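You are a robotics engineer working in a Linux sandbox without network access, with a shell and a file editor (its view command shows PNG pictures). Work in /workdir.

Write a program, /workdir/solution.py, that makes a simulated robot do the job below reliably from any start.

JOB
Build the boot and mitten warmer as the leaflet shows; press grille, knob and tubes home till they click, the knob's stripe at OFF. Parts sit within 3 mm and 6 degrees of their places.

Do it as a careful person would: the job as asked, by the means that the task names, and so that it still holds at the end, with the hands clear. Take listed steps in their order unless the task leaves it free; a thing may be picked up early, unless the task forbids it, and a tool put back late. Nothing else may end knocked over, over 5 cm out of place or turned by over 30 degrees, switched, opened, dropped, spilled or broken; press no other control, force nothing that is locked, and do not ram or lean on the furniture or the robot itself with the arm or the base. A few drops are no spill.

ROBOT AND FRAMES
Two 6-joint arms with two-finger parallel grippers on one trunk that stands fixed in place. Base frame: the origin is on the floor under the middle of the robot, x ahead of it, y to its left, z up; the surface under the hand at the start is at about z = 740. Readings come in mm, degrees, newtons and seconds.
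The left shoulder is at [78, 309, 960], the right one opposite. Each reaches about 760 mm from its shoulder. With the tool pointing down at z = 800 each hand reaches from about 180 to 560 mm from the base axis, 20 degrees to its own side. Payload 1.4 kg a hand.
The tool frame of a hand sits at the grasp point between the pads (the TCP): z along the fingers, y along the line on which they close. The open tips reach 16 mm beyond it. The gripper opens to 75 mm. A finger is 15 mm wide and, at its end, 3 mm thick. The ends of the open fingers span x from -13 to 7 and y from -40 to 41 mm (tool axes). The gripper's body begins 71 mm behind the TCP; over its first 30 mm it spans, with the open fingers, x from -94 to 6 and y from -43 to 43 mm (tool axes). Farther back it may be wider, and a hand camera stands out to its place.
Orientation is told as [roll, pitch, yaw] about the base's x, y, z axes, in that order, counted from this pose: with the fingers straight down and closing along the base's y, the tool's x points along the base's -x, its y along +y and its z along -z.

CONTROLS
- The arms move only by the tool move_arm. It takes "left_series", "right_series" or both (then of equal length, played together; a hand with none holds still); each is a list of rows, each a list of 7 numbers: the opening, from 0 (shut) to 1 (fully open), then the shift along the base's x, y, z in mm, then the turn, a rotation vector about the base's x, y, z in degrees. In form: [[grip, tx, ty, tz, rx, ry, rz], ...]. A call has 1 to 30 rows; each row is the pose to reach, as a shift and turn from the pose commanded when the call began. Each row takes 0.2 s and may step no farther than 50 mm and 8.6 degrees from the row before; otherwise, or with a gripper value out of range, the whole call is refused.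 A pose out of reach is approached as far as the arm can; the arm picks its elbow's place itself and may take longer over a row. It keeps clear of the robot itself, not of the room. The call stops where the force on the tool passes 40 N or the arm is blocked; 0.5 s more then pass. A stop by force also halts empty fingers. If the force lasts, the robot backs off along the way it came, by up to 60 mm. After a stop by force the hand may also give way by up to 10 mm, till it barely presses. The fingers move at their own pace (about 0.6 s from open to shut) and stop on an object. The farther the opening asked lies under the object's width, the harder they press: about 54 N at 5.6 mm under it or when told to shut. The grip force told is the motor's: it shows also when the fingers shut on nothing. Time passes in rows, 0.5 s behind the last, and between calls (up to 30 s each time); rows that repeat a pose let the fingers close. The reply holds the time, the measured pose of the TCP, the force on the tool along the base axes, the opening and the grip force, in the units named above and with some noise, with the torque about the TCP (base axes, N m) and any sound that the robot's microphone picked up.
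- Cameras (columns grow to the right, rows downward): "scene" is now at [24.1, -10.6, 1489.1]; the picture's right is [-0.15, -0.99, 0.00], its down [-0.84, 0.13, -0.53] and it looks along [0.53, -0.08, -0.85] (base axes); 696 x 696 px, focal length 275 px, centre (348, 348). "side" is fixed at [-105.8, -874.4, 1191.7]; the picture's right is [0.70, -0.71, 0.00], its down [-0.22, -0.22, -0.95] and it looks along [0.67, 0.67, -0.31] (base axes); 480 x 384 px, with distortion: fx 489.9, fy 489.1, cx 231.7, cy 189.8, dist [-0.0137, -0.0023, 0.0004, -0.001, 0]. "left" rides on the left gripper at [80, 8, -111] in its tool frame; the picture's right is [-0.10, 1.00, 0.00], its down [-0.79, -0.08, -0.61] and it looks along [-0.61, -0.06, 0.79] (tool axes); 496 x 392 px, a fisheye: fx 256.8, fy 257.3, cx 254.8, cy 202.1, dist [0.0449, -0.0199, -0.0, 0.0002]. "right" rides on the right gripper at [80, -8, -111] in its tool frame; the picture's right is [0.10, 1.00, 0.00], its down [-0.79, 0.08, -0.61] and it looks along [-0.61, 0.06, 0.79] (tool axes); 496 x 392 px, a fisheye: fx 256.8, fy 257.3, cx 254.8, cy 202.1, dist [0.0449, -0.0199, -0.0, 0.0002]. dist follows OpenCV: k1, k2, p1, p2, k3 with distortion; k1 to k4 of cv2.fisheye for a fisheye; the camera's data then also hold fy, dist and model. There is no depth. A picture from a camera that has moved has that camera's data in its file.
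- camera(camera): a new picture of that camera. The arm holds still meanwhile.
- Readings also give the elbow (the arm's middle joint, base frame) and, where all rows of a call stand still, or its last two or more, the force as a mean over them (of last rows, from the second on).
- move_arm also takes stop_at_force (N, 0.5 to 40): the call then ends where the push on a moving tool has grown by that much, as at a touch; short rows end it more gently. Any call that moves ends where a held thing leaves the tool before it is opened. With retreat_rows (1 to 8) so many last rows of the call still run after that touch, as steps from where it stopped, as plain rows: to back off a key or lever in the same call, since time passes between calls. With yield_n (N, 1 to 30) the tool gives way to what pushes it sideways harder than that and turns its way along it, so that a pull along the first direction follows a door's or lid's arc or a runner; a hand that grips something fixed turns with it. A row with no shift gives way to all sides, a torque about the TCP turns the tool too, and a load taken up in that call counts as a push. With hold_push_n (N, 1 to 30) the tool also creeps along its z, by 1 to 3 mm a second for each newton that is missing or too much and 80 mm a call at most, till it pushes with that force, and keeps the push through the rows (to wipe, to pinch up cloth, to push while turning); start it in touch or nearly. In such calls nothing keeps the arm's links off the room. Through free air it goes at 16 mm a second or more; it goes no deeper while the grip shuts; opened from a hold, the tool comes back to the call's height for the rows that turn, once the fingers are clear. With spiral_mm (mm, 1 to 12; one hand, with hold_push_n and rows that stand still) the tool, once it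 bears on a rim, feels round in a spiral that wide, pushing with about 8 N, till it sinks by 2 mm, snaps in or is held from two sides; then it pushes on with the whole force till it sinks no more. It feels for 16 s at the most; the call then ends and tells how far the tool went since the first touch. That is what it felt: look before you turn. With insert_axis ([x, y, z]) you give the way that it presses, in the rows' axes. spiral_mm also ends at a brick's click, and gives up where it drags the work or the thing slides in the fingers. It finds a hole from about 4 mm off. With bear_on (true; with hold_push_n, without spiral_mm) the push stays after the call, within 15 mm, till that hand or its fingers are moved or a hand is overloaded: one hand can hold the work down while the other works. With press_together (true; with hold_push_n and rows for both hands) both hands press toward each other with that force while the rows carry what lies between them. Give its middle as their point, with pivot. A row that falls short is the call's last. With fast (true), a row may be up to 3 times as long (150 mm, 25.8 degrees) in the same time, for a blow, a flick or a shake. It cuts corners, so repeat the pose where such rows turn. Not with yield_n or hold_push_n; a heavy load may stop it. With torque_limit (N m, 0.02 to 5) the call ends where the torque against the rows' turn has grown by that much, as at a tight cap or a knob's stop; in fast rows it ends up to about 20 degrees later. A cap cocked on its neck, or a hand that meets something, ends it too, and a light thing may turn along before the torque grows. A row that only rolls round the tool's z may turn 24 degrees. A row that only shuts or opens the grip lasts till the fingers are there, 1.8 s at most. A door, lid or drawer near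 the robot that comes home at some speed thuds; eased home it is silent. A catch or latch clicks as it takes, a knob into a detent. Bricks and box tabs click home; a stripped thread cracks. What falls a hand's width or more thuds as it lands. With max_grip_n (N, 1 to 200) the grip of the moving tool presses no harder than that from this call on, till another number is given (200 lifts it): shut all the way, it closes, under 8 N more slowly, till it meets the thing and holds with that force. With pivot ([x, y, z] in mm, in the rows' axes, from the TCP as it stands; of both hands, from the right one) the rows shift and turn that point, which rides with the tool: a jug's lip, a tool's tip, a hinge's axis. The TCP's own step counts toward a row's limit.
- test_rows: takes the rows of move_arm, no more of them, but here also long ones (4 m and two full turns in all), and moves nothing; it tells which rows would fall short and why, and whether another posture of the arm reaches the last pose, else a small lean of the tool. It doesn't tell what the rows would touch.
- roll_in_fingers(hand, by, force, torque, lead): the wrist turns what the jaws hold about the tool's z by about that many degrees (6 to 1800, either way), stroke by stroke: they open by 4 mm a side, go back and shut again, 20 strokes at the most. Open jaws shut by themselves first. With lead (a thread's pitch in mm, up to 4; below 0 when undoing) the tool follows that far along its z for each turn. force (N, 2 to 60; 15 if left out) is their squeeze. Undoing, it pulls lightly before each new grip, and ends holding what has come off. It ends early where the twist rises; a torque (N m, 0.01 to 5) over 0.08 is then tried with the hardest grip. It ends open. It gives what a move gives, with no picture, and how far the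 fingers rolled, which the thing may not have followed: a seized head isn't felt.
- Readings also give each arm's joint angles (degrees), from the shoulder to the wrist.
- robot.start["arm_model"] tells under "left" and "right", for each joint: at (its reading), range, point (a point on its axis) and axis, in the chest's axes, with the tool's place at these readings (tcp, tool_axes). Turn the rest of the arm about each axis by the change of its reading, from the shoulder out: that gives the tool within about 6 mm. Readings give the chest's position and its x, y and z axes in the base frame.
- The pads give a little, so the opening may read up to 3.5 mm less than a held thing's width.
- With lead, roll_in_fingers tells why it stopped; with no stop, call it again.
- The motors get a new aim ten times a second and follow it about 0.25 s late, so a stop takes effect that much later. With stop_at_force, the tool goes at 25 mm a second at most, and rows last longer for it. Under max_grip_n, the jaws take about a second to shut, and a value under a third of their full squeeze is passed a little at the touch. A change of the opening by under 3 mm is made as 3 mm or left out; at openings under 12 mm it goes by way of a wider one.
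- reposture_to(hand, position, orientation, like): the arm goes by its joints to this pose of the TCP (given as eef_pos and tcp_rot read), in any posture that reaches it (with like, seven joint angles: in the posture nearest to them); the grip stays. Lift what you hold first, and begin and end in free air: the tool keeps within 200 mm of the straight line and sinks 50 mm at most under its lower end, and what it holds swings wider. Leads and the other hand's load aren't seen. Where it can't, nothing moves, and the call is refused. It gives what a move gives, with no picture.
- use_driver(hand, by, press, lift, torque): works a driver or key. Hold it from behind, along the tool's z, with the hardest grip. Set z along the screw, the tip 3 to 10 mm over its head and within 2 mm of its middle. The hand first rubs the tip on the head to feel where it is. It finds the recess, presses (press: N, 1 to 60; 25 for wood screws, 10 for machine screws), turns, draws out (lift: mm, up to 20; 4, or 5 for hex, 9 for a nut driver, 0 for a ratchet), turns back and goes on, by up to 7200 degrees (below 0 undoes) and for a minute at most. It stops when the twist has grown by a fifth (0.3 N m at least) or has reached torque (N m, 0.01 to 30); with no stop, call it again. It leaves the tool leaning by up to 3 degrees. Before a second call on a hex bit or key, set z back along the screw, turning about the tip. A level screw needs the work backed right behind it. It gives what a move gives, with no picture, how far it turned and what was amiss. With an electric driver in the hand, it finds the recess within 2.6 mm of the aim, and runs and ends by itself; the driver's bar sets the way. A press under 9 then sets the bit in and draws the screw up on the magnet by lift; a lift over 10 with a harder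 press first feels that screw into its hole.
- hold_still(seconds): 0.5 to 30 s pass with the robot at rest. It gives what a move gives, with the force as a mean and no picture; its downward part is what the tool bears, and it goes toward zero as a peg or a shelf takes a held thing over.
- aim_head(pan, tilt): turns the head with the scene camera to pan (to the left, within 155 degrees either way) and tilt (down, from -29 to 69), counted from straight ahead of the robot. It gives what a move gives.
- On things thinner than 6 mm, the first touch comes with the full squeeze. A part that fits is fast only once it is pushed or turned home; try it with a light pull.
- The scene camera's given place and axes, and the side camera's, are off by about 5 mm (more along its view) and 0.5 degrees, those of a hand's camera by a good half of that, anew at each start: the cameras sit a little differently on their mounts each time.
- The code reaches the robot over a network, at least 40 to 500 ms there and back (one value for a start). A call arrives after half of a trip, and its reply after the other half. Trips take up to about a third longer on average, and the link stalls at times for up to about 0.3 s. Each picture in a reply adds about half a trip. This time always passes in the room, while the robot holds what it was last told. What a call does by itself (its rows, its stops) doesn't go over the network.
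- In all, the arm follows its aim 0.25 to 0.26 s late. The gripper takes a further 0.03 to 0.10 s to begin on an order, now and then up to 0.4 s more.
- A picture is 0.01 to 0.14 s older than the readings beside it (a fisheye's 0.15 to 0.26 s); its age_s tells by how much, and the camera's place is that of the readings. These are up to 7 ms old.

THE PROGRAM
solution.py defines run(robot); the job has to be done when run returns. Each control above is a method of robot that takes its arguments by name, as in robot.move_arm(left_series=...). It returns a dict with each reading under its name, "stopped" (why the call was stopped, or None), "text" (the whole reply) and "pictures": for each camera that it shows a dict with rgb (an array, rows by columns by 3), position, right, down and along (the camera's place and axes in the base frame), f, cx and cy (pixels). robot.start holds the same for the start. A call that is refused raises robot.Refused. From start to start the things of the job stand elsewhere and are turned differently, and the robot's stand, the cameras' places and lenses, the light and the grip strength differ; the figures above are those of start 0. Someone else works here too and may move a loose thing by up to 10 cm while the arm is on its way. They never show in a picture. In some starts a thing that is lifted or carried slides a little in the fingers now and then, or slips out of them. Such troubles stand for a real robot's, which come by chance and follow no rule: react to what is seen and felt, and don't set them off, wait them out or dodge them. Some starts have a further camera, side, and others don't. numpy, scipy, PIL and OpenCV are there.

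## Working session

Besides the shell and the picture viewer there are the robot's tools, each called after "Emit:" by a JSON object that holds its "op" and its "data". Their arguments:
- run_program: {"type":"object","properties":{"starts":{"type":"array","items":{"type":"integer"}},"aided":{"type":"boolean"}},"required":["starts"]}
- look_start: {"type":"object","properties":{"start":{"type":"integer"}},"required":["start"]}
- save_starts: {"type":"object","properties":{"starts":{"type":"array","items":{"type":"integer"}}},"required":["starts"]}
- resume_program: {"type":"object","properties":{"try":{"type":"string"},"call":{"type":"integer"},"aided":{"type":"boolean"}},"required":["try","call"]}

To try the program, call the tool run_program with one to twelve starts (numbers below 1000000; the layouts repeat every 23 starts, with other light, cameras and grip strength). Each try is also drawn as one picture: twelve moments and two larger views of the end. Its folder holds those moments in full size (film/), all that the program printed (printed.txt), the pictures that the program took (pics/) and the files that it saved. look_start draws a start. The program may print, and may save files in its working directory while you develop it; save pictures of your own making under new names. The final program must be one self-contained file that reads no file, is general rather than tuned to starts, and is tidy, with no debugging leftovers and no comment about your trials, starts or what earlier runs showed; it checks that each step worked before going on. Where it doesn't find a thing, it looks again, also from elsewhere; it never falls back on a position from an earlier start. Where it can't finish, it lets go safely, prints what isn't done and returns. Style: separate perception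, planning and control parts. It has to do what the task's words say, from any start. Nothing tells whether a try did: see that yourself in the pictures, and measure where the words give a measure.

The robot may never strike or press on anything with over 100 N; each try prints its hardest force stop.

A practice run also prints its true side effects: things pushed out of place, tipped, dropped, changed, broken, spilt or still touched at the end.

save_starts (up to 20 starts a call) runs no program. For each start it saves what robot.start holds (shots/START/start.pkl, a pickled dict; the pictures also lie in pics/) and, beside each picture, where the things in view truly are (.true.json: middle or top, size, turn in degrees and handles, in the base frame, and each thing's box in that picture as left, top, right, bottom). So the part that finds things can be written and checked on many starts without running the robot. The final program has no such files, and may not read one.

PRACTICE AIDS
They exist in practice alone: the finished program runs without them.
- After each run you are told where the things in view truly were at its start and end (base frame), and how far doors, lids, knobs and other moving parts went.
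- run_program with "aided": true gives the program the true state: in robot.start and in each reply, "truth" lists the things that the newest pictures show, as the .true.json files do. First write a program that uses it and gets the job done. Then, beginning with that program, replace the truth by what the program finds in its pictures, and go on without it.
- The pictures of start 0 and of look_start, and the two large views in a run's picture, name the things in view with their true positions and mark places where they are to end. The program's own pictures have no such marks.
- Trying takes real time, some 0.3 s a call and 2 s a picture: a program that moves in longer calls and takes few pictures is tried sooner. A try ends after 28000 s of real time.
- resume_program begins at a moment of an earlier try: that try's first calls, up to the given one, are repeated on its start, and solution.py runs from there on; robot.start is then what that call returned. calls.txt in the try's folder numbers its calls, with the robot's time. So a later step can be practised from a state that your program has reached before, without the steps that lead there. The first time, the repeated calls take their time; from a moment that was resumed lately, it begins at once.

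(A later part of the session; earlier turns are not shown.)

```bash
cd /workdir; cat src/g_planning.py
```

```text
# ======================================================================================
# Planning: how to take a part, where to put it down, and the way there
# ======================================================================================

PARKED = np.array([-55, 0, 92, 78, 90, 0]) * DEG
ARM_ROOM = 25.0         # kept around an arm on its way
LOOK_RISE = 30.0        # how far over a part the hand stops to look at it
SEAT_RISE = 12.0        # how far over the rim of its seat a part stops to be looked at


def rising(tool):
    """The way up from a grasp that leads along the pads."""
    closing = tool[..., :3, 1]
    return unit(UP - closing * closing[..., 2:])


def risen(tool, by):
    return shift(by * rising(tool)) @ tool


def hand_gaps(side, tools, openings, solids, growth=0.03):
    """Clearances of the hand, whose parts count as larger the farther back they are."""
    centres, radii = hand_balls(side, openings)
    radii = radii + np.clip(-growth * centres[..., 2], 0, 3)
    return clearance(apply(tools, centres), radii, solids, 20.0)


class Grasps:
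    """The ways in which the hand fits on a kind of part: tool poses in the part's frame.

    Makeshift grasps, with the fingertips or askew, only serve to move it to a better place.
    """

    def __init__(self, kind, makeshift):
        if kind in TUBES:
            rows = [grid(np.arange(-90, 91, 6), kind.holds, 0, 0, 0)]
            more = grid(np.r_[-90:-41:12, 42:91:12], kind.holds[::2], 0, [0, -18, 18, -36, 36], [3, 6])
        else:
            spins = np.arange(0, 360, 7.5) if kind is KNOB else 0
            tilts = np.arange(-40, 61, 5) if kind is KNOB else np.r_[-40:40:5, 40:91:2.5]
            rows = [grid(tilts, kind.holds, spins, 0, 0)]
            more = grid(tilts[tilts > 30], kind.holds[-2:], spins, 0, 5)
        tilt, hold, spin, skew, short = np.concatenate(rows + [more] * makeshift, 1)
        poses = (shift(0, 0, hold) @ turn(0, skew * DEG) @ tool_pose(spin * DEG, tilt * DEG)
                 @ shift(0, 0, -PINCH[2] - short))
        openings = (kind.width + 26 * np.abs(np.sin(skew * DEG))) / np.cos(skew * DEG) + 12 - short / 2
        gaps = np.min([hand_gaps(side, poses, openings, kind.solids(np.eye(4)), 0)
                       for side in MIRROR], 0)
        costs = (4 / (gaps.clip(0) + 1) + (0.02 if kind in TUBES else 0.08) * (hold - hold.min())
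                 + (short > 0) * (5 + short / 2 + np.abs(skew) / 6))
        flips = turn(0, [0, np.pi] if kind in TUBES else [0])
        self.kind, self.poses = kind, (flips[:, None] @ poses[gaps > 2]).reshape(-1, 4, 4)
        self.openings, self.costs, self.sure = (np.tile(values[gaps > 2], len(flips))
                                                for values in (openings, costs, short == 0))


@dataclass(eq=False)
class Stop:
    """A pose at which a part rests, and what it costs to have a hand on it there."""
    pose: np.ndarray
    seat: Seat = None
    costs: np.ndarray = None        # by hand and grasp
    frames: np.ndarray = None       # the best of the poses that look the same, by hand and grasp
    checked: bool = False           # against the things around it


@dataclass
class Move:
    """One hand takes a part, seen as lying at `start`, to `goal`."""
    part: Thing
    cost: float
    side: str
    grasp: np.ndarray               # the tool's pose in the part's frame
    opening: float                  # the least with which the fingers pass the part
    sure: bool
    start: np.ndarray
    goal: np.ndarray
    seat: Seat


class GraspPlanner:
    RELAY_COST = 2.5
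    HIGH_COST = 14.0

    def __init__(self, world, calibration):
        self.world, self.calibration = world, calibration
        self.grasps = cache(Grasps)
        self.failures = []          # tool poses at which something went wrong

    @staticmethod
    def alike(kind):
        """The turns of a part that leave it looking the same."""
        return turn(2, np.arange(0, 1 if kind is KNOB else 360, 7.5) * DEG)

    # ---- one hand on one part ----

    def obstacles(self, part):
        return [TABLE] + self.world.solids([part])

    def rate(self, side, tools, openings, sure, seat, solids):
        """The cost of having the hand at each of some poses on a part; inf where it cannot.

        With a makeshift grasp the hand may roll farther, and may brush against things.
        With no solids given, only the table is minded, and that roughly.
        """
        costs = np.full(len(tools), np.inf)
        rise = seat.depth + SEAT_RISE if seat else LOOK_RISE
        lean, roll = (np.pi - lean_of(tools)) / DEG, np.abs(tools[:, 2, 1])
        k = np.flatnonzero((lean < 78) & (roll < np.where(sure, 0.52, 0.75)))
        k = k[joint_margin(solve_joints(side, tools[k])) > -8]
        q, raised = (self.calibration.joints(side, risen(tools[k], by)) for by in (0, rise))
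        margin = np.minimum(joint_margin(q), joint_margin(raised))
        stretch = (48 - np.minimum(q, raised)[:, 2] / DEG).clip(0) / 10
        k, q, margin, stretch = (values[margin > 1] for values in (k, q, margin, stretch))
        openings, slack = (np.broadcast_to(values, len(tools))[k]
                           for values in (openings, np.where(sure, 0, 3)))
        lowest = apply(tools[k], [(7, 0, 16), (-7, 0, 16), (95, 0, -112)])[..., 2].min(1)
        gaps = np.minimum(lowest - TABLE_HEIGHT - (openings / 2 + 3) * roll[k], 20)
        if solids and len(k):
            gaps = clearance(*self.calibration.link_balls(side, q), solids + TRUNK) - 10
            for height in (seat.recess if seat else 0, rise):
                free = gaps + slack > 1.5
                gaps[free] = np.minimum(gaps[free], hand_gaps(
                    side, risen(tools[k[free]], height), openings[free], solids + BODY_ROOM))
        leaning = ((lean[k] - 10) / 45) ** 2 * (1.0 if seat else 0.3)
        if seat:
            leaning += ((lean[k] - 54).clip(0) / 8) ** 2
        if seat and seat.on:        # seen from straight above, a nozzle hides its tube
            sight = tools[k, 2, :3] @ unit(origin(nominal_camera(side)) - PINCH)
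            leaning += 3 * np.exp(-(np.arccos(sight.clip(-1, 1)) / (22 * DEG)) ** 2)
        tightness = np.where(gaps > 1.5, 10 / gaps.clip(1), 10 - 2 * gaps)
        strain = 4 / margin + stretch ** 2 + 4 * roll[k] ** 2
        costs[k] = np.where(gaps + slack > 1.5, tightness + strain + leaning, np.inf)
        for failure in self.failures if len(k) else ():
            apart = difference(failure, tools[k]) / np.repeat([25, 15 * DEG], 3)
            costs[k] += 4 * np.exp(-0.5 * (apart ** 2).sum(1))
        return costs

    def assess(self, grasps, stop, solids):
        frames = stop.pose @ self.alike(grasps.kind)
        tools = (frames[:, None] @ grasps.poses).reshape(-1, 4, 4)
        openings, sure = np.tile(grasps.openings, len(frames)), np.tile(grasps.sure, len(frames))
        costs = np.array([self.rate(side, tools, openings, sure, stop.seat, solids)
                          for side in MIRROR])
        if solids and not stop.seat:
            k = np.flatnonzero(np.isfinite(costs).any(0))
            eyes = origin(risen(tools[k], LOOK_RISE) @ nominal_camera("left"))
            costs[:, k] += 3 * np.any([solid.hides(origin(stop.pose), eyes, 0) for solid in solids], 0)
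        costs = costs.reshape(2, len(frames), -1)
        stop.costs, stop.frames = costs.min(1) + grasps.costs / 2, frames[costs.argmin(1)]
        stop.checked = solids is not None
        if stop.seat:
            stop.costs[:, ~grasps.sure] = np.inf
        return stop

    def widest_opening(self, side, part, tool, least):
        """An opening that leaves the fingers more room around a part, if its neighbours allow."""
        openings = np.minimum(least + np.array([0, 3, 6, 9]), FULL_OPENING)
        gaps = hand_gaps(side, tool, openings, self.obstacles(part))
        return openings[gaps >= min(gaps[0] - 0.5, 4)].max()

    def place_for(self, side, part, grasp, stops):
        """The best pose for a part, held as it is, at one of some stops; or None."""
        solids, best = self.obstacles(part), (np.inf, None)
        for stop in stops:
            frames = stop.pose @ self.alike(part.shape)
            costs = self.rate(side, frames @ grasp, part.shape.width + 9, False, stop.seat, solids)
            best = min(best, (costs.min(), frames[costs.argmin()]), key=lambda option: option[0])
        return best[1]

    # ---- sequences of moves ----

    def relay_stops(self, part):
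        """Free places on the table where a part can be put down and taken anew."""
        kind = part.shape
        lying = kind in TUBES or lean_of(part.pose) > 40 * DEG
        reach = kind.length / 2 if lying else kind.radius
        spots = self.world.spots(np.array([[280, -500], [640, 500]]), 20, reach + 45)
        spots[:, 2] = TABLE_HEIGHT + 8
        x, y = spots[:, :2].T
        room = clearance(spots[:, None], reach, self.world.solids([part]), 70.0)
        chosen = []
        for k in np.argsort(-room + 0.05 * np.hypot(x - 400, y)):
            if room[k] > 18 and all(np.linalg.norm(spots[k] - spots[j]) > 95 for j in chosen):
                chosen.append(k)
        stances = []
        if kind not in TUBES:
            stances += list(kind.standing() @ turn(2, np.arange(0, 360 if kind is KNOB else 1, 45) * DEG))
        if lying and kind.length > 2 * kind.radius:
            stances += list(kind.lying(np.arange(0, 360, 30) * DEG))
        return [Stop(shift(x[k], y[k], 0) @ stance) for k in chosen[:14] for stance in stances]

    def seat_stops(self, grasps, seats, solids):
        """Stops at some seats; one that would hamper the filling of another costs more."""
        def ease(stop):
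            return np.sort(stop.costs.min(0)[grasps.sure].clip(0, 20))[:grasps.sure.sum() // 2].mean()

        stops = [self.assess(grasps, Stop(self.world.goal(seat), seat), solids) for seat in seats]
        harms = [sum(ease(self.assess(grasps, Stop(other.pose, other.seat),
                                      solids + grasps.kind.solids(stop.pose))) - ease(other)
                     for other in stops if other is not stop) for stop in stops]
        for stop, harm in zip(stops, harms):
            stop.costs += 1.5 * (harm - min(harms))
        return stops

    def cheapest_chain(self, first, relays, ends):
        """The cheapest list of stops from the first to an end, over two relays at most."""
        def step(a, b):
            return (a.costs + b.costs).min()

        chains = [(0.0, [first])]
        best = (np.inf, None)
        for _ in range(3):
            for (cost, chain), end in itertools.product(chains, ends):
                best = min(best, (cost + step(chain[-1], end), chain + [end]), key=lambda c: c[0])
            chains = [min(((cost + step(chain[-1], relay) + self.RELAY_COST, chain + [relay])
                           for cost, chain in chains), key=lambda c: c[0], default=(np.inf, None))
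                      for relay in relays]
            chains = sorted((c for c in chains if c[0] < best[0]), key=lambda c: c[0])[:40]
        return best

    def chain_move(self, part, seats, grasps):
        """The first move of the best way into one of some seats, or, with none, to a free place."""
        solids = self.obstacles(part)
        first = self.assess(grasps, Stop(part.pose), solids)
        if not np.isfinite(first.costs).any():
            return None
        ends = self.seat_stops(grasps, seats, solids)
        cost, chain = self.cheapest_chain(first, [], ends)
        least = first.costs.min() + min((end.costs.min() for end in ends), default=0)
        if cost > least + self.RELAY_COST + 3:
            relays = [self.assess(grasps, stop, None) for stop in self.relay_stops(part)
                      if np.linalg.norm(origin(stop.pose) - origin(part.pose)) > (0 if seats else 100)]
            while True:
                cost, chain = self.cheapest_chain(first, *((relays, ends) if seats else ([], relays)))
                unchecked = [stop for stop in chain or () if not stop.checked]
                if not unchecked:
                    break
                self.assess(grasps, unchecked[0], solids)
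        return chain and self.move_between(part, cost, grasps, first, chain[1])

    @staticmethod
    def move_between(part, cost, grasps, first, second):
        hand, k = np.unravel_index((first.costs + second.costs).argmin(), first.costs.shape)
        return Move(part, cost, list(MIRROR)[hand], grasps.poses[k], grasps.openings[k],
                    grasps.sure[k], first.frames[hand, k], second.frames[hand, k], second.seat)

    def next_move(self, parts, seats):
        """The best first move that gets one of some parts nearer to a seat; None if there is none."""
        moves = []
        for makeshift in (False, True):
            if all(move.cost > self.HIGH_COST for move in moves):
                moves += filter(None, (self.chain_move(part, seats, self.grasps(part.shape, makeshift))
                                       for part in parts))
        return min(moves, key=lambda move: move.cost, default=None)

    def clearing_move(self, part):
        """A move that takes the nearest loose neighbour, if it can be had, away from a part."""
        centres, radii = part.shape.balls()

        def gap(other):
            return clearance(apply(part.pose, centres), radii, other.shape.solids(other.pose), 99.0)

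        others = [other for other in self.world.loose() if other is not part and other.pose is not None]
        moves = (self.next_move([other], []) for other in sorted(others, key=gap) if gap(other) < 70)
        return next(filter(None, moves), None)

    def righting_move(self, part):
        """A grasp on a part in its seat, with which to press or turn it; None if there is none."""
        grasps, goal = self.grasps(part.shape, False), self.world.goal(part.seat)
        first, second = (self.assess(grasps, Stop(pose, part.seat), self.obstacles(part))
                         for pose in (spun_like(goal, part.pose), goal))
        cost = (first.costs + second.costs).min()
        return self.move_between(part, cost, grasps, first, second) if np.isfinite(cost) else None


class PathPlanner:
    def __init__(self, world, calibration):
        self.world, self.calibration = world, calibration
        self.random = np.random.default_rng(0)

    # ---- ways through the air ----

    def arm_gaps(self, side, q, opening, load):
        """Clearances of a whole arm in several postures; the load is a part and its grasp."""
        centres, radii = hand_balls(side, opening)
        solids = [TABLE] + TRUNK + self.world.solids([load[0]] if load else [])
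        if load:
            inner, sizes = load[0].shape.balls()
            centres, radii = np.r_[centres, apply(inverse(load[1]), inner)], np.r_[radii, sizes]
        hand = apply(self.calibration.tool(side, q), centres)
        return np.minimum(clearance(hand, radii, solids + BODY_ROOM, 70.0),
                          clearance(*self.calibration.link_balls(side, q), solids, 70.0))

    @staticmethod
    def travel_of(q0, q1):
        """Roughly how far, in mm, the hand gets between postures."""
        return np.linalg.norm((q1 - q0) * [550, 450, 400, 280, 220, 130], axis=-1)

    def postures_along(self, q0, q1):
        return np.linspace(q0, q1, int(self.travel_of(q0, q1) / 10) + 2)

    def escape(self, side, q, opening, load):
        """Postures along the straight way that best takes the hand from a tight place."""
        tool = self.calibration.tool(side, q)
        back = -tool[:3, 2]
        ways = unit([rising(tool), rising(tool) + back, back, back * [1, 1, 0.2], UP])
        lengths = np.arange(0, 121, 8)
        postures = self.calibration.joints(side, shift(ways[:, None] * lengths[:, None]) @ tool)
        gaps, margins = self.arm_gaps(side, postures, opening, load), joint_margin(postures)
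        fine = (margins > min(margins[0, 0] - 0.1, 1)) & (gaps > np.maximum.accumulate(gaps, 1) - 1.5)
        merits = np.where(np.logical_and.accumulate(fine, 1),
                          np.minimum(gaps, ARM_ROOM) - 0.05 * lengths, -np.inf)
        way, last = np.unravel_index(merits.argmax(), merits.shape)
        return [q] + list(postures[way, 1:last + 1])

    def route(self, side, start, goal, opening, load=None):
        """Postures along a free way between two, and the clearance at each; or None."""
        out, back = (self.escape(side, q, opening, load) for q in (start, goal))
        ends = np.array([out[-1], back[-1]])
        end_gaps = self.arm_gaps(side, ends, opening, load)

        def is_free(room, q0, q1):
            q = self.postures_along(q0, q1)
            needed = (end_gaps - 1.5 + 0.12 * self.travel_of(q[:, None], ends)).min(1)
            return (self.arm_gaps(side, q, opening, load) > np.minimum(needed, room)).all()

        for room in ARM_ROOM / np.array([1, 2, 4]):
            corners = list(ends) if is_free(room, *ends) else self.explore(*ends, partial(is_free, room))
            if corners:
                corners = out[:-1] + corners + back[-2::-1]
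                q = np.concatenate([self.postures_along(a, b) for a, b in zip(corners, corners[1:])])
                return q, self.arm_gaps(side, q, opening, load)
        return None

    def explore(self, start, goal, is_free):
        """Grows random trees from both postures until they meet; returns the way's corners."""
        trees = [[[start]], [[goal]]]
        for attempt in range(300):
            mine, other = trees[attempt % 2], trees[1 - attempt % 2]
            aim = mine[0][0] + self.random.uniform(0, 0.6) * (other[0][0] - mine[0][0])
            aim = aim + self.random.normal([0, -22, 3, 10, 0, 0], [15, 15, 18, 18, 15, 20]) * DEG
            aim = np.clip(aim, JOINT_LOW + 5 * DEG, JOINT_HIGH - 5 * DEG)
            branch = min(mine, key=lambda way: self.travel_of(way[-1], aim))
            share = min(1, self.random.uniform(40, 250) / self.travel_of(branch[-1], aim))
            new = branch[-1] + share * (aim - branch[-1])
            if is_free(branch[-1], new):
                mine.append(branch + [new])
                meeting = min(other, key=lambda way: self.travel_of(way[-1], new))
                if is_free(new, meeting[-1]):
                    way = mine[-1] + meeting[::-1]
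                    return self.shortened(way[::-1] if attempt % 2 else way, is_free)
        return None

    @staticmethod
    def shortened(way, is_free):
        corners, k = [way[0]], 0
        while k < len(way) - 1:
            k = next(j for j in range(len(way) - 1, k, -1) if j == k + 1 or is_free(way[k], way[j]))
            corners.append(way[k])
        return corners

    # ---- places to look from ----

    def viewpoints(self, side, target, distances, room, off_axis=14):
        """Free postures from which the hand's camera has a point in the open half of its view."""
        heading, tilt, roll, distance = grid(np.arange(-140, 141, 20), np.arange(-38, 63, 11),
                                             [-25, 0, 25], distances)
        sight = nominal_camera(side) @ turn(0, off_axis * DEG) @ shift(0, 0, distance)
        tools = turn(2, heading * DEG) @ turn(0, roll * DEG) @ tool_pose(0, tilt * DEG)
        tools = shift(target - origin(tools @ sight)) @ tools
        q = self.calibration.joints(side, tools)
        q = q[joint_margin(q) > 5]
        return q[self.arm_gaps(side, q, FULL_OPENING, None) > room] if len(q) else q

    def viewpoint(self, side, thing, near, unlike=()):
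        """A posture, near a given one, with a clear and steep view of a thing; or None.

        It keeps away from the postures in `unlike`, and the hand stays over all loose parts.
        """
        target = origin(thing.pose)
        q = self.viewpoints(side, target, (220, 260, 310), 45)
        q = q[origin(self.calibration.tool(side, q))[:, 2] > TABLE_HEIGHT + 110] if len(q) else q
        if not len(q):
            return None
        eyes = origin(self.calibration.hand_camera(side, q, 0))
        costs = (0.5 * self.travel_of(q, near) + 400 * (1 - unit(eyes - target)[:, 2])
                 + np.linalg.norm(eyes - target, axis=1))
        for other in unlike:
            costs += 400 * np.exp(-(self.travel_of(q, other) / 150) ** 2)
        points = np.concatenate([solid.corners()[::3] for solid in thing.shape.solids(thing.pose)])
        solids = self.world.solids([thing])
        best = np.argsort(costs)[:40]
        hidden = [np.any([solid.hides(eye, points, -1) for solid in solids], 0).mean()
                  for eye in eyes[best]]
        return q[best[(costs[best] + 500 * np.array(hidden)).argmin()]]

    def side_view(self, side, tube, near, unlike):
        """A posture with a close view of both ends of a tube from the side; or None."""
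        target = origin(tube.pose)
        q = np.concatenate([self.viewpoints(side, target, (135, 150, 165, 180, 200, 230), 16, angle)
                            for angle in (14, 27)])
        if not len(q):
            return None
        cameras = self.calibration.hand_camera(side, q, 0)
        way = origin(cameras) - target
        ends = apply(inverse(cameras) @ tube.pose, np.outer([-1, 1], UP) * (tube.shape.length / 2 + 6))
        off_middle = np.abs(np.arctan2(ends[..., 1], ends[..., 2]) / DEG + 20.5).max(1)
        costs = (np.linalg.norm(way, axis=1) + 100 * (1 - unit(way)[:, 2])
                 + 100 * np.abs(unit(way) @ tube.pose[:3, 2]) + 0.05 * self.travel_of(q, near)
                 + 40 * (off_middle - 18).clip(0))
        for other in unlike:
            costs += 100 * np.exp(-(self.travel_of(q, other) / 100) ** 2)
        return q[costs.argmin()]
```

```bash
cd /workdir; sed -n 1,300p src/i_job.py
```

```text
# ======================================================================================
# The job
# ======================================================================================

class Setback(Exception):
    """A step did not work, and can be tried again."""


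@dataclass
class Hold:
    """A part in a hand; the grasps are the tool's pose in the part's frame."""
    arm: Arm
    part: Thing
    grasp: np.ndarray           # as last seen
    taken: np.ndarray           # as the fingers closed


def squared_up(grasp):
    """A grasp as it is once the pads have centred the part and turned it parallel to them."""
    pose = inverse(grasp)
    pose = aligned(pose, pose[:3, 2] * [1, 0, 1])
    pose[1, 3] = 0
    return inverse(pose)


def side_of(pose):
    return "left" if origin(pose)[1] > 0 else "right"


class Builder:
    PATIENCE = 20               # tries without progress after which the job is given up
    SURE_ODDS = 8.0
    AIMS = ((0, 0), (0, 0), (4, 0), (-4, 0), (0, 3.5), (0, -3.5), (8, 0), (-8, 0))

    def __init__(self, robot):
        self.robot = robot
        self.steps = leaflet_steps()
        self.world = World(self.steps)
        self.calibration = Calibration()
        self.arms = {side: Arm(robot, side, self.calibration) for side in MIRROR}
        self.eyes = Perception(robot, self.arms, self.world, self.calibration)
        self.grasp_planner = GraspPlanner(self.world, self.calibration)
        self.path_planner = PathPlanner(self.world, self.calibration)
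        self.hold = None
        self.calibrated = set()
        self.tries = 0              # since the last progress
        self.looked_from = []       # postures from which a part could not be made out
        self.suspects = []          # parts of which one has been heard to unlatch

    # ---- getting about ----

    def travel(self, arm, goal, opening=None):
        """Takes an arm to a posture, the other one being out of the way."""
        if goal is not PARKED:
            self.park(self.arms[OTHER[arm.side]])
        load = (self.hold.part, self.hold.grasp) if self.hold and self.hold.arm is arm else None
        widest = max(opening or 0, arm.width)
        cramped = widest > arm.width + 3 and self.room_of(arm, widest) < 8
        way = self.path_planner.route(arm.side, arm.q, goal, arm.width if cramped else widest, load)
        if way is None:
            raise Setback("no free way for the arm")
        arm.follow(*way, None if cramped else opening)
        if cramped:
            arm.set_opening(opening)

    def room_of(self, arm, opening):
        return self.path_planner.arm_gaps(arm.side, arm.q[None], opening, None)[0]

    def park(self, arm):
        if np.abs(arm.q - PARKED).max() > 5 * DEG:
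            self.travel(arm, PARKED)

    def calibrate(self, arm):
        """Looks at the base from the postures in which an arm is least well known."""
        side = arm.side
        postures = self.path_planner.viewpoints(side, origin(self.world.base.pose), (250, 330), 55)

        def doubt(q):
            covariance = self.calibration.uncertainty(partial(self.calibration.tool, side, q, 0))
            return np.trace(covariance[:3, :3]) + 200 ** 2 * np.trace(covariance[3:, 3:])

        postures = list(postures[::len(postures) // 60 + 1])
        postures.sort(key=lambda q, middle=np.median(postures, 0): -self.path_planner.travel_of(q, middle))
        good_looks = 0
        for _ in range(min(9, len(postures))):
            self.travel(arm, postures.pop(), FULL_OPENING)
            good_looks += self.eyes.look(side).shows_base
            if good_looks == 5:
                break
            if good_looks:
                postures.sort(key=doubt)
        if good_looks < 2:
            raise Setback("the hand's camera does not find the base")
        self.calibrated.add(side)

    def ready_arm(self, side):
        if side not in self.calibrated:
            self.calibrate(self.arms[side])
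        return self.arms[side]

    # ---- finding things ----

    def survey(self, fallen=False):
        """Looks over the table with the head's camera, the arms being out of the way."""
        for arm in self.arms.values():
            self.park(arm)
        for pan in (None, 0, 30, -30):
            if pan is not None:
                self.robot.aim_head(pan=pan, tilt=55)
            view = self.eyes.look("scene")
            if view.shows_base:
                self.eyes.find_table(view)
                self.eyes.take_stock(view, fallen)
                return view
        raise Setback("the base is not to be seen")

    def locate(self, kind):
        """The loose parts of a kind; if all are lost, the hands' cameras search the table."""
        def found():
            return [part for part in self.world.loose(kind) if part.pose is not None]

        if not found():
            view = self.survey(fallen=True)
            spots = self.world.spots(WORK_AREA.clip(None, [840, 760]), 25, 10) + (TABLE_HEIGHT + 15) * UP
            solids = self.world.solids()
            spots = spots[clearance(spots[:, None], 0, solids) > 5]
            wanted = 1 + 8.0 * ~view.sees(spots, solids)
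            for part in self.world.loose(kind):
                if part.last_place is not None:
                    wanted += 20 * (np.linalg.norm((spots - part.last_place)[:, :2], axis=1) < 110)
            for _ in range(12):
                if found():
                    break
                wanted *= 1 - 0.9 * self.look_among(spots, wanted)
        if not found():
            raise Setback(f"no {kind.name} is to be seen")
        return found()

    def has_dropped_into(self, seats):
        """Looks whether a part that was lost over one of some seats is in it, if only partly."""
        for part, seat in itertools.product(self.world.loose(seats[0].kind), seats):
            goal = self.world.goal(seat)
            if part.pose is None and part.last_place is not None and np.linalg.norm(
                    (part.last_place - origin(goal))[:2]) < 30:
                arm = self.ready_arm(side_of(goal))
                view = self.look_at(arm, Thing(part.shape, goal), arm.q)
                part.rest_at(goal, seat)
                if self.eyes.measure_seated(view, part) or self.eyes.find_stuck(view, part, seat):
                    return True
                part.lose()
        return False

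    def look_among(self, spots, wanted):
        """Takes stock from over the most wanted of some spots; tells which ones that has covered."""
        near = np.linalg.norm(spots[:, None] - spots, axis=-1) < 110
        k = (near @ wanted).argmax()
        arm = self.ready_arm(side_of(shift(spots[k])))
        posture = self.path_planner.viewpoint(arm.side, Thing(BOOT, shift(spots[k])), arm.q)
        if posture is None:
            return near[k]
        self.travel(arm, posture, FULL_OPENING)
        view = self.eyes.look(arm.side)
        self.eyes.take_stock(view, fallen=True)
        covered = view.sees(spots, self.world.solids()) & (np.linalg.norm(spots - view.eye, axis=1) < 400)
        return covered | (np.linalg.norm(spots - spots[k], axis=1) < 60)

    def look_at(self, arm, thing, near, unlike=()):
        """A view of a thing from well above it."""
        posture = self.path_planner.viewpoint(arm.side, thing, near, unlike)
        if posture is None:
            raise Setback("no place to look from")
        self.travel(arm, posture, FULL_OPENING)
        return self.eyes.look(arm.side)

    def study(self, part, move):
        """Measures a loose part from above, with the hand that is to take it; tells which."""
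        arm = self.ready_arm(move.side if move else side_of(part.pose))
        near = arm.joints_for(move.start @ move.grasp) if move else arm.q
        for _ in range(3):
            view = self.look_at(arm, part, near, self.looked_from)
            if self.eyes.study(view, part):
                if part.shape in TUBES and part.foot_odds < self.SURE_ODDS:
                    self.find_foot(arm, part, view)
                return arm.side
            if part.pose is None:
                break
            self.looked_from.append(arm.q)
        part.lose()
        raise Setback(f"the {part.shape.name} is not where it was")

    def find_foot(self, arm, tube, view):
        """Looks at a tube from close by until it is clear which end is its foot."""
        tube.weigh_ends(0.5 * foot_evidence(view, tube.shape, tube.pose))
        postures = []
        while tube.foot_odds < self.SURE_ODDS and len(postures) < 4:
            postures.append(self.path_planner.side_view(arm.side, tube, arm.q, postures))
            if postures[-1] is None:
                return
            self.travel(arm, postures[-1], FULL_OPENING)
            view = self.eyes.look(arm.side)
            if not self.eyes.study(view, tube):
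                raise Setback(f"the {tube.shape.name} is not where it was")
            tube.weigh_ends(foot_evidence(view, tube.shape, tube.pose))

    # ---- taking a part and letting it go ----

    def reach_for(self, move):
        """Brings the open fingers round a part, after a last look, and shuts them."""
        arm, part = self.arms[move.side], move.part
        part.pose = move.start
        planned = move.start @ move.grasp
        opening = self.grasp_planner.widest_opening(arm.side, part, planned, move.opening)
        self.travel(arm, arm.joints_for(risen(planned, LOOK_RISE)), opening)
        arm.hover(risen(planned, LOOK_RISE), 1)
        if not within(arm.tool(), risen(planned, LOOK_RISE), 10, 5):
            raise Setback(f"the hand does not get to the {part.shape.name}")
        measure = self.eyes.measure_seated if part.seat else self.eyes.measure
        if measure(self.eyes.look(arm.side), part) is False:
            raise Setback(f"the {part.shape.name} is not as expected")
        tool = part.pose @ move.grasp
        if not within(planned, tool, 9, 9):
            raise Setback(f"the {part.shape.name} lies otherwise than planned")
        arm.steer([(risen(tool, 20), 0, 3), (tool, 0, 6), (tool, 0, 4)])
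        for limit in (10, 5):
            miss = np.linalg.norm(difference(arm.tool() @ shift(PINCH), tool @ shift(PINCH))[:3])
            if miss > limit:
                raise Setback("something is in the fingers' way")
            if miss > 1.8:
                arm.bias = arm.bias + 0.6 * (arm.joints_for(tool) - arm.q)
                arm.steer([(tool, 0, 6)])
        self.grip(arm, part, move.sure)

    def grip(self, arm, part, sure=True):
        grasp = inverse(part.pose) @ arm.tool()
        arm.set_opening(0)
        if not -4 < arm.width - part.shape.width < (3 if sure else 35):
            part.doubt = None
            raise Setback(f"the fingers did not close on the {part.shape.name}")
        if arm.width < part.shape.width + 1:
            grasp = squared_up(grasp)
        self.hold, part.held = Hold(arm, part, grasp, grasp), True

    def check_hold(self):
        """Notes where the held part is, or that it has slipped out."""
        hold = self.hold
        hold.part.pose = hold.arm.tool() @ inverse(hold.grasp)
        if hold.arm.width < 0.5 * hold.part.shape.width:
            self.hold = None
            hold.part.lose()
            raise Setback(f"the {hold.part.shape.name} slipped out of the fingers")

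    def look_at_hold(self):
        """Measures how the part sits in the fingers; returns the view."""
        hold = self.hold
        self.check_hold()
        view = self.eyes.look(hold.arm.side)
        slid = not within(inverse(hold.taken), inverse(hold.grasp), 3, 3)
        grasp = self.eyes.measure_held(view, hold.part, hold.arm.tool(),
                                       [hold.taken] + [hold.grasp] * slid)
        hold.grasp = hold.grasp if grasp is None else grasp
        self.check_hold()
        return view

    def let_go(self, pose, seat=None):
        """Opens the fingers on a part that rests at a pose, and takes the hand up and away."""
        arm, part = self.hold.arm, self.hold.part
        clicked = part.clicked
        opening = self.grasp_planner.widest_opening(arm.side, part, arm.tool(), arm.width + 9)
        arm.set_opening(opening)
        self.hold = None
        part.rest_at(pose, seat)
        part.clicked = clicked
        arm.rise(LOOK_RISE)

    def place_among(self, stops):
        """The best pose at one of some stops for the held part, as it now sits in the fingers."""
        hold = self.hold
        pose = self.grasp_planner.place_for(hold.arm.side, hold.part, hold.grasp, stops)
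        if pose is None:
            raise Setback(f"the {hold.part.shape.name} cannot be placed as it is held")
        return pose

    def put_down(self, stops):
        """Puts the held part on the table at one of some stops."""
        hold, arm, goal = self.hold, self.hold.arm, self.place_among(stops)
        self.travel(arm, arm.joints_for(shift(0, 0, 20) @ goal @ hold.grasp))
        self.look_at_hold()
        tool = goal @ hold.grasp
        arm.hover(shift(0, 0, 10) @ tool)
        arm.steer([(tool, 0, 5), (tool, 1.5, 4)])
        arm.relax()
        self.check_hold()
        self.let_go(shift(*(origin(hold.part.pose) - origin(goal))[:2], 0) @ goal)

    # ---- fitting a part ----

    def line_up(self, seat, goal=None):
        """Looks at the held part and a seat from just over it; goes there if no goal is set."""
```

```bash
cd /workdir; sed -n 300,570p src/i_job.py; cat dev/k6.py; cat build.py
```

```text
        """Looks at the held part and a seat from just over it; goes there if no goal is set."""
        hold, arm = self.hold, self.hold.arm
        for _ in range(3):
            if goal is None:
                goal = self.place_among([Stop(self.world.goal(seat), seat)])
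                insertion = Insertion(arm, hold.grasp, goal, seat)
                self.travel(arm, arm.joints_for(insertion.tool_at((0, 0), SEAT_RISE + 3)))
                arm.hover(insertion.tool_at((0, 0), SEAT_RISE), 1)
            self.calibration.doubt_base(0.7, 0.2)
            view, carrier = self.look_at_hold(), self.world.part_in(seat.on)
            if carrier and self.eyes.measure_seated(view, carrier) is False:
                carrier.clicked = False
            self.check_latches()
            exact = self.world.goal(seat)
            goal = exact if seat.kind is KNOB else spun_like(exact, goal)
            insertion = Insertion(arm, hold.grasp, goal, seat)
            if within(arm.tool(), insertion.tool_at((0, 0), SEAT_RISE), 20, 12):
                return insertion
            goal = None
        raise Setback(f"the {seat.kind.name} cannot be lined up with its place")

    def fit(self, seat):
        """Feels the held part into a seat, presses it home if it is to click, and lets it go."""
        hold, arm, goal = self.hold, self.hold.arm, None
        for aim in self.AIMS:
            insertion = self.line_up(seat, goal)
            goal = insertion.goal
            across = insertion.at_mouth[:3, 1]
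            enter = insertion.mount if seat.on else insertion.seek
            if enter(aim[0] * np.cross(across, UP) + aim[1] * across):
                break
            insertion.withdraw()
        else:
            raise Setback(f"the {seat.kind.name} does not go in")
        self.check_hold()
        if insertion.offset()[2] < -seat.depth - insertion.tolerance:
            raise Setback(f"the {seat.kind.name} finds nothing to rest on")
        self.check_latches()
        hold.part.pose, hold.part.seat = goal, seat
        if seat.clicks:
            self.press_home(insertion)
        elif not seat.on:
            arm.relax()
        self.let_go(goal, seat)
        self.calibration.doubt_base(1, 0.3)
        self.confirm(arm, hold.part)

    def heed_sounds(self):
        """Puts each snap and pop down to the latching part nearest to the hand; tells of any."""
        sounds = [sound for arm in self.arms.values() for sound in arm.listen()]
        for sound, place in sounds:
            parts = sorted((part for part in self.world.parts if part.seat and part.seat.clicks),
                           key=lambda part: np.linalg.norm((origin(part.pose) - place)[:2]))
            self.suspects = parts[1:] if sound == "pop" else []
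            if parts:
                parts[0].clicked = sound == "snap"
        return bool(sounds)

    def check_latches(self):
        self.heed_sounds()
        for part in self.world.parts:
            if part.seat and part.seat.clicks and not part.clicked:
                raise Setback(f"the {part.shape.name} has come loose")

    def press_home(self, insertion):
        """Presses the held part until it clicks, letting it right itself between presses.

        One that stays silent may have been home already; then another is the loose one.
        """
        arm, part, silent = self.hold.arm, self.hold.part, True
        for attempt in range(3):
            if attempt:
                arm.relax()
                arm.set_opening(arm.width + 7)
                self.hold, part.held = None, False
                self.grip(arm, part)
                insertion = Insertion(arm, inverse(part.pose) @ arm.tool(), part.pose, part.seat)
            insertion.press()
            silent &= not self.heed_sounds()
            if part.clicked or silent and attempt:
                break
        if silent and insertion.resists_pull() and not self.heed_sounds():
            part.clicked = True
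            if self.suspects:
                self.suspects.pop(0).clicked = False

    def set_aside(self, part):
        """Takes a part out of its seat and puts it on the table."""
        move = self.grasp_planner.next_move([part], [])
        if move is None:
            raise Setback(f"the {part.shape.name} cannot be taken out")
        self.carry(move)

    def put_right(self, part):
        """Takes a new hold on a part that is in its seat but not home, to turn and press it.

        A tube that does not click even so may be upside down, and is taken out again.
        """
        for rider in self.world.riders(part):
            self.set_aside(rider)
        move = self.grasp_planner.righting_move(part)
        if move is None:
            raise Setback(f"the {part.shape.name} cannot be reached")
        arm = self.ready_arm(move.side)
        self.confirm(arm, part, self.look_at(arm, part, arm.joints_for(move.start @ move.grasp)))
        if self.world.is_home(part):
            return
        self.grasp_planner.failures.append(move.start @ move.grasp)
        self.reach_for(move)
        part.pose = spun_like(self.world.goal(part.seat), part.pose)
        if part.shape is KNOB:
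            self.turn_to_off()
        if not part.clicked:
            insertion = Insertion(arm, self.hold.grasp, part.pose, part.seat)
            insertion.steer((0, 0), [(insertion.offset()[2], 2, 6)])
            self.press_home(insertion)
        self.let_go(part.pose, part.seat)
        self.calibration.doubt_base(1, 0.3)
        self.confirm(arm, part)
        if part.shape in TUBES and not part.clicked:
            self.set_aside(part)
            part.weigh_ends(-part.foot_odds - 3)
        if not (part.seat and self.world.is_home(part)):
            raise Setback(f"the {part.shape.name} does not go home")

    def turn_to_off(self):
        arm, knob = self.hold.arm, self.hold.part
        goal, grasp = self.world.goal(knob.seat), inverse(knob.pose) @ arm.tool()
        count = int(abs(difference(knob.pose, goal)[5]) / (3 * DEG)) + 2
        poses = between(knob.pose, goal, np.linspace(0, 1, count))
        arm.steer([(pose @ grasp, 0, 1) for pose in poses] + [(goal @ grasp, 0, 4)])
        knob.pose = goal

    def confirm(self, arm, part, view=None):
        """Makes sure that a part is in its seat, looking from elsewhere if it seems not to be.

        The knob is also looked at anew if its stripe does not show.
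        """
        postures = []
        seen = self.eyes.measure_seated(view or self.eyes.look(arm.side), part)
        while (seen is False or not seen and part.shape is KNOB) and len(postures) < 2:
            postures.append(arm.q)
            seen = self.eyes.measure_seated(self.look_at(arm, part, arm.q, postures), part)
        if seen is False:
            for lost in self.world.riders(part) + [part]:
                lost.lose()
            raise Setback(f"the {part.shape.name} is not in its place")

    # ---- the order of things ----

    def supply(self, seats):
        """Makes one move that brings a part nearer to one of some seats."""
        if self.has_dropped_into(seats):
            return
        planner, parts = self.grasp_planner, self.locate(seats[0].kind)
        move = planner.next_move(parts, seats)
        part = move.part if move else parts[self.tries % len(parts)]
        for _ in range(2):
            side = self.study(part, move)
            move = planner.next_move([part], seats) or planner.clearing_move(part)
            if move is None:
                raise Setback(f"the {part.shape.name} cannot be reached")
            if move.side == side and move.part is part:
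                break
            part = move.part
        self.carry(move)

    def carry(self, move):
        """Takes a part, and fits it or puts it down; the planner will shun what leads nowhere."""
        arm, part, failures = self.ready_arm(move.side), move.part, self.grasp_planner.failures
        failures.append(move.start @ move.grasp)
        self.reach_for(move)
        part.seat = None
        arm.rise(LOOK_RISE + 10, UP)
        self.look_at_hold()
        failures[-1] = move.goal @ move.grasp
        if move.seat:
            self.fit(move.seat)
        else:
            self.put_down([Stop(move.goal)])
        if move.seat or self.tries < 2:
            failures.pop()

    def next_task(self):
        """The first thing that the leaflet asks and that is not done; None if there is none."""
        self.heed_sounds()
        for step in self.steps:
            for part in map(self.world.part_in, step):
                if part and not self.world.is_home(part):
                    return partial(self.put_right, part)
            seats = [seat for seat in step if not self.world.part_in(seat)]
            if seats:
                return partial(self.supply, seats)
        return None

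    def undone(self):
        seats = [(seat, self.world.part_in(seat)) for step in self.steps for seat in step]
        return [seat.kind.name for seat, part in seats if not (part and self.world.is_home(part))]

    def inspect(self):
        """Looks the finished warmer over."""
        arm = self.ready_arm(side_of(self.world.base.pose))
        view = self.look_at(arm, self.world.base, arm.q)
        for part in self.world.parts:
            self.confirm(arm, part, view)
        if self.undone():
            raise Setback("the knob is not at OFF")

    def clear_hands(self):
        """After a setback: puts down what is held, and takes the hands up from the things."""
        if self.hold:
            with suppress(Setback):
                self.check_hold()
        if self.hold and self.hold.part.seat:
            self.hold.arm.relax()
            self.let_go(self.hold.part.pose, self.hold.part.seat)
        for arm in self.arms.values():
            held = self.hold and self.hold.arm is arm
            if not held and arm.opening == 0:
                arm.set_opening(min(arm.width + 15, FULL_OPENING))
            if held or self.room_of(arm, arm.width) < 20:
                arm.rise(LOOK_RISE)
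        if self.hold:
            self.look_at_hold()
            self.put_down(self.grasp_planner.relay_stops(self.hold.part))

    def build(self):
        """Works through the leaflet until all is done, or until it gets no further."""
        fewest_left, troubled = len(self.undone()), False
        while self.tries < self.PATIENCE:
            try:
                if troubled:
                    self.clear_hands()
                troubled = False
                if self.world.base.pose is None:
                    self.survey()
                task = self.next_task()
                if task is None:
                    self.inspect()
                    return
                task()
            except (Setback, Blocked, self.robot.Refused) as trouble:
                print(f"Setback: {trouble}.")
                troubled = True
            self.tries += 1
            if len(self.undone()) < fewest_left:
                self.tries, fewest_left = 0, len(self.undone())
                self.grasp_planner.failures.clear()
                self.looked_from.clear()

    def finish(self):
        """Leaves the hands empty and clear of the table."""
        for action in (self.clear_hands, *(partial(self.park, arm) for arm in self.arms.values())):
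            with suppress(Setback, Blocked, self.robot.Refused):
                action()


def run(robot):
    builder = Builder(robot)
    try:
        builder.build()
    finally:
        builder.finish()
        undone = builder.undone()
        print(f"Not done: {', '.join(undone)}." if undone else "The warmer is built.")
RESUME='/workdir/runs/031_start17/state474.pkl'
def build(self):
    arm=self.arms['left'];arm.opening=0
    arm.read(SPY.start);print('before',SPY.start['left_joint angles'],SPY.start['left_eef_pos'])
    arm.resync();r=SPY.hold_still(seconds=0.5);print('after resync',r['left_joint angles'],r['left_eef_pos'],arm.command/DEG)
    arm.settle()
    arm.rise(30);r=SPY.hold_still(seconds=0.5);print('after rise',r['left_joint angles'],r['left_eef_pos'],arm.command/DEG)
Builder.build=build
Builder.finish=lambda s:None
import glob,sys
src=''.join(open(f).read() for f in sorted(glob.glob('/workdir/src/[a-z]_*.py')))
open('/workdir/dev/core.py','w').write(src)
if len(sys.argv)>1:
    extra='' if sys.argv[1]=='final' else ''.join(open(f).read() for f in ['/workdir/dev/harness.py']+sys.argv[1:])
    open('/workdir/solution.py','w').write(src+extra)
```

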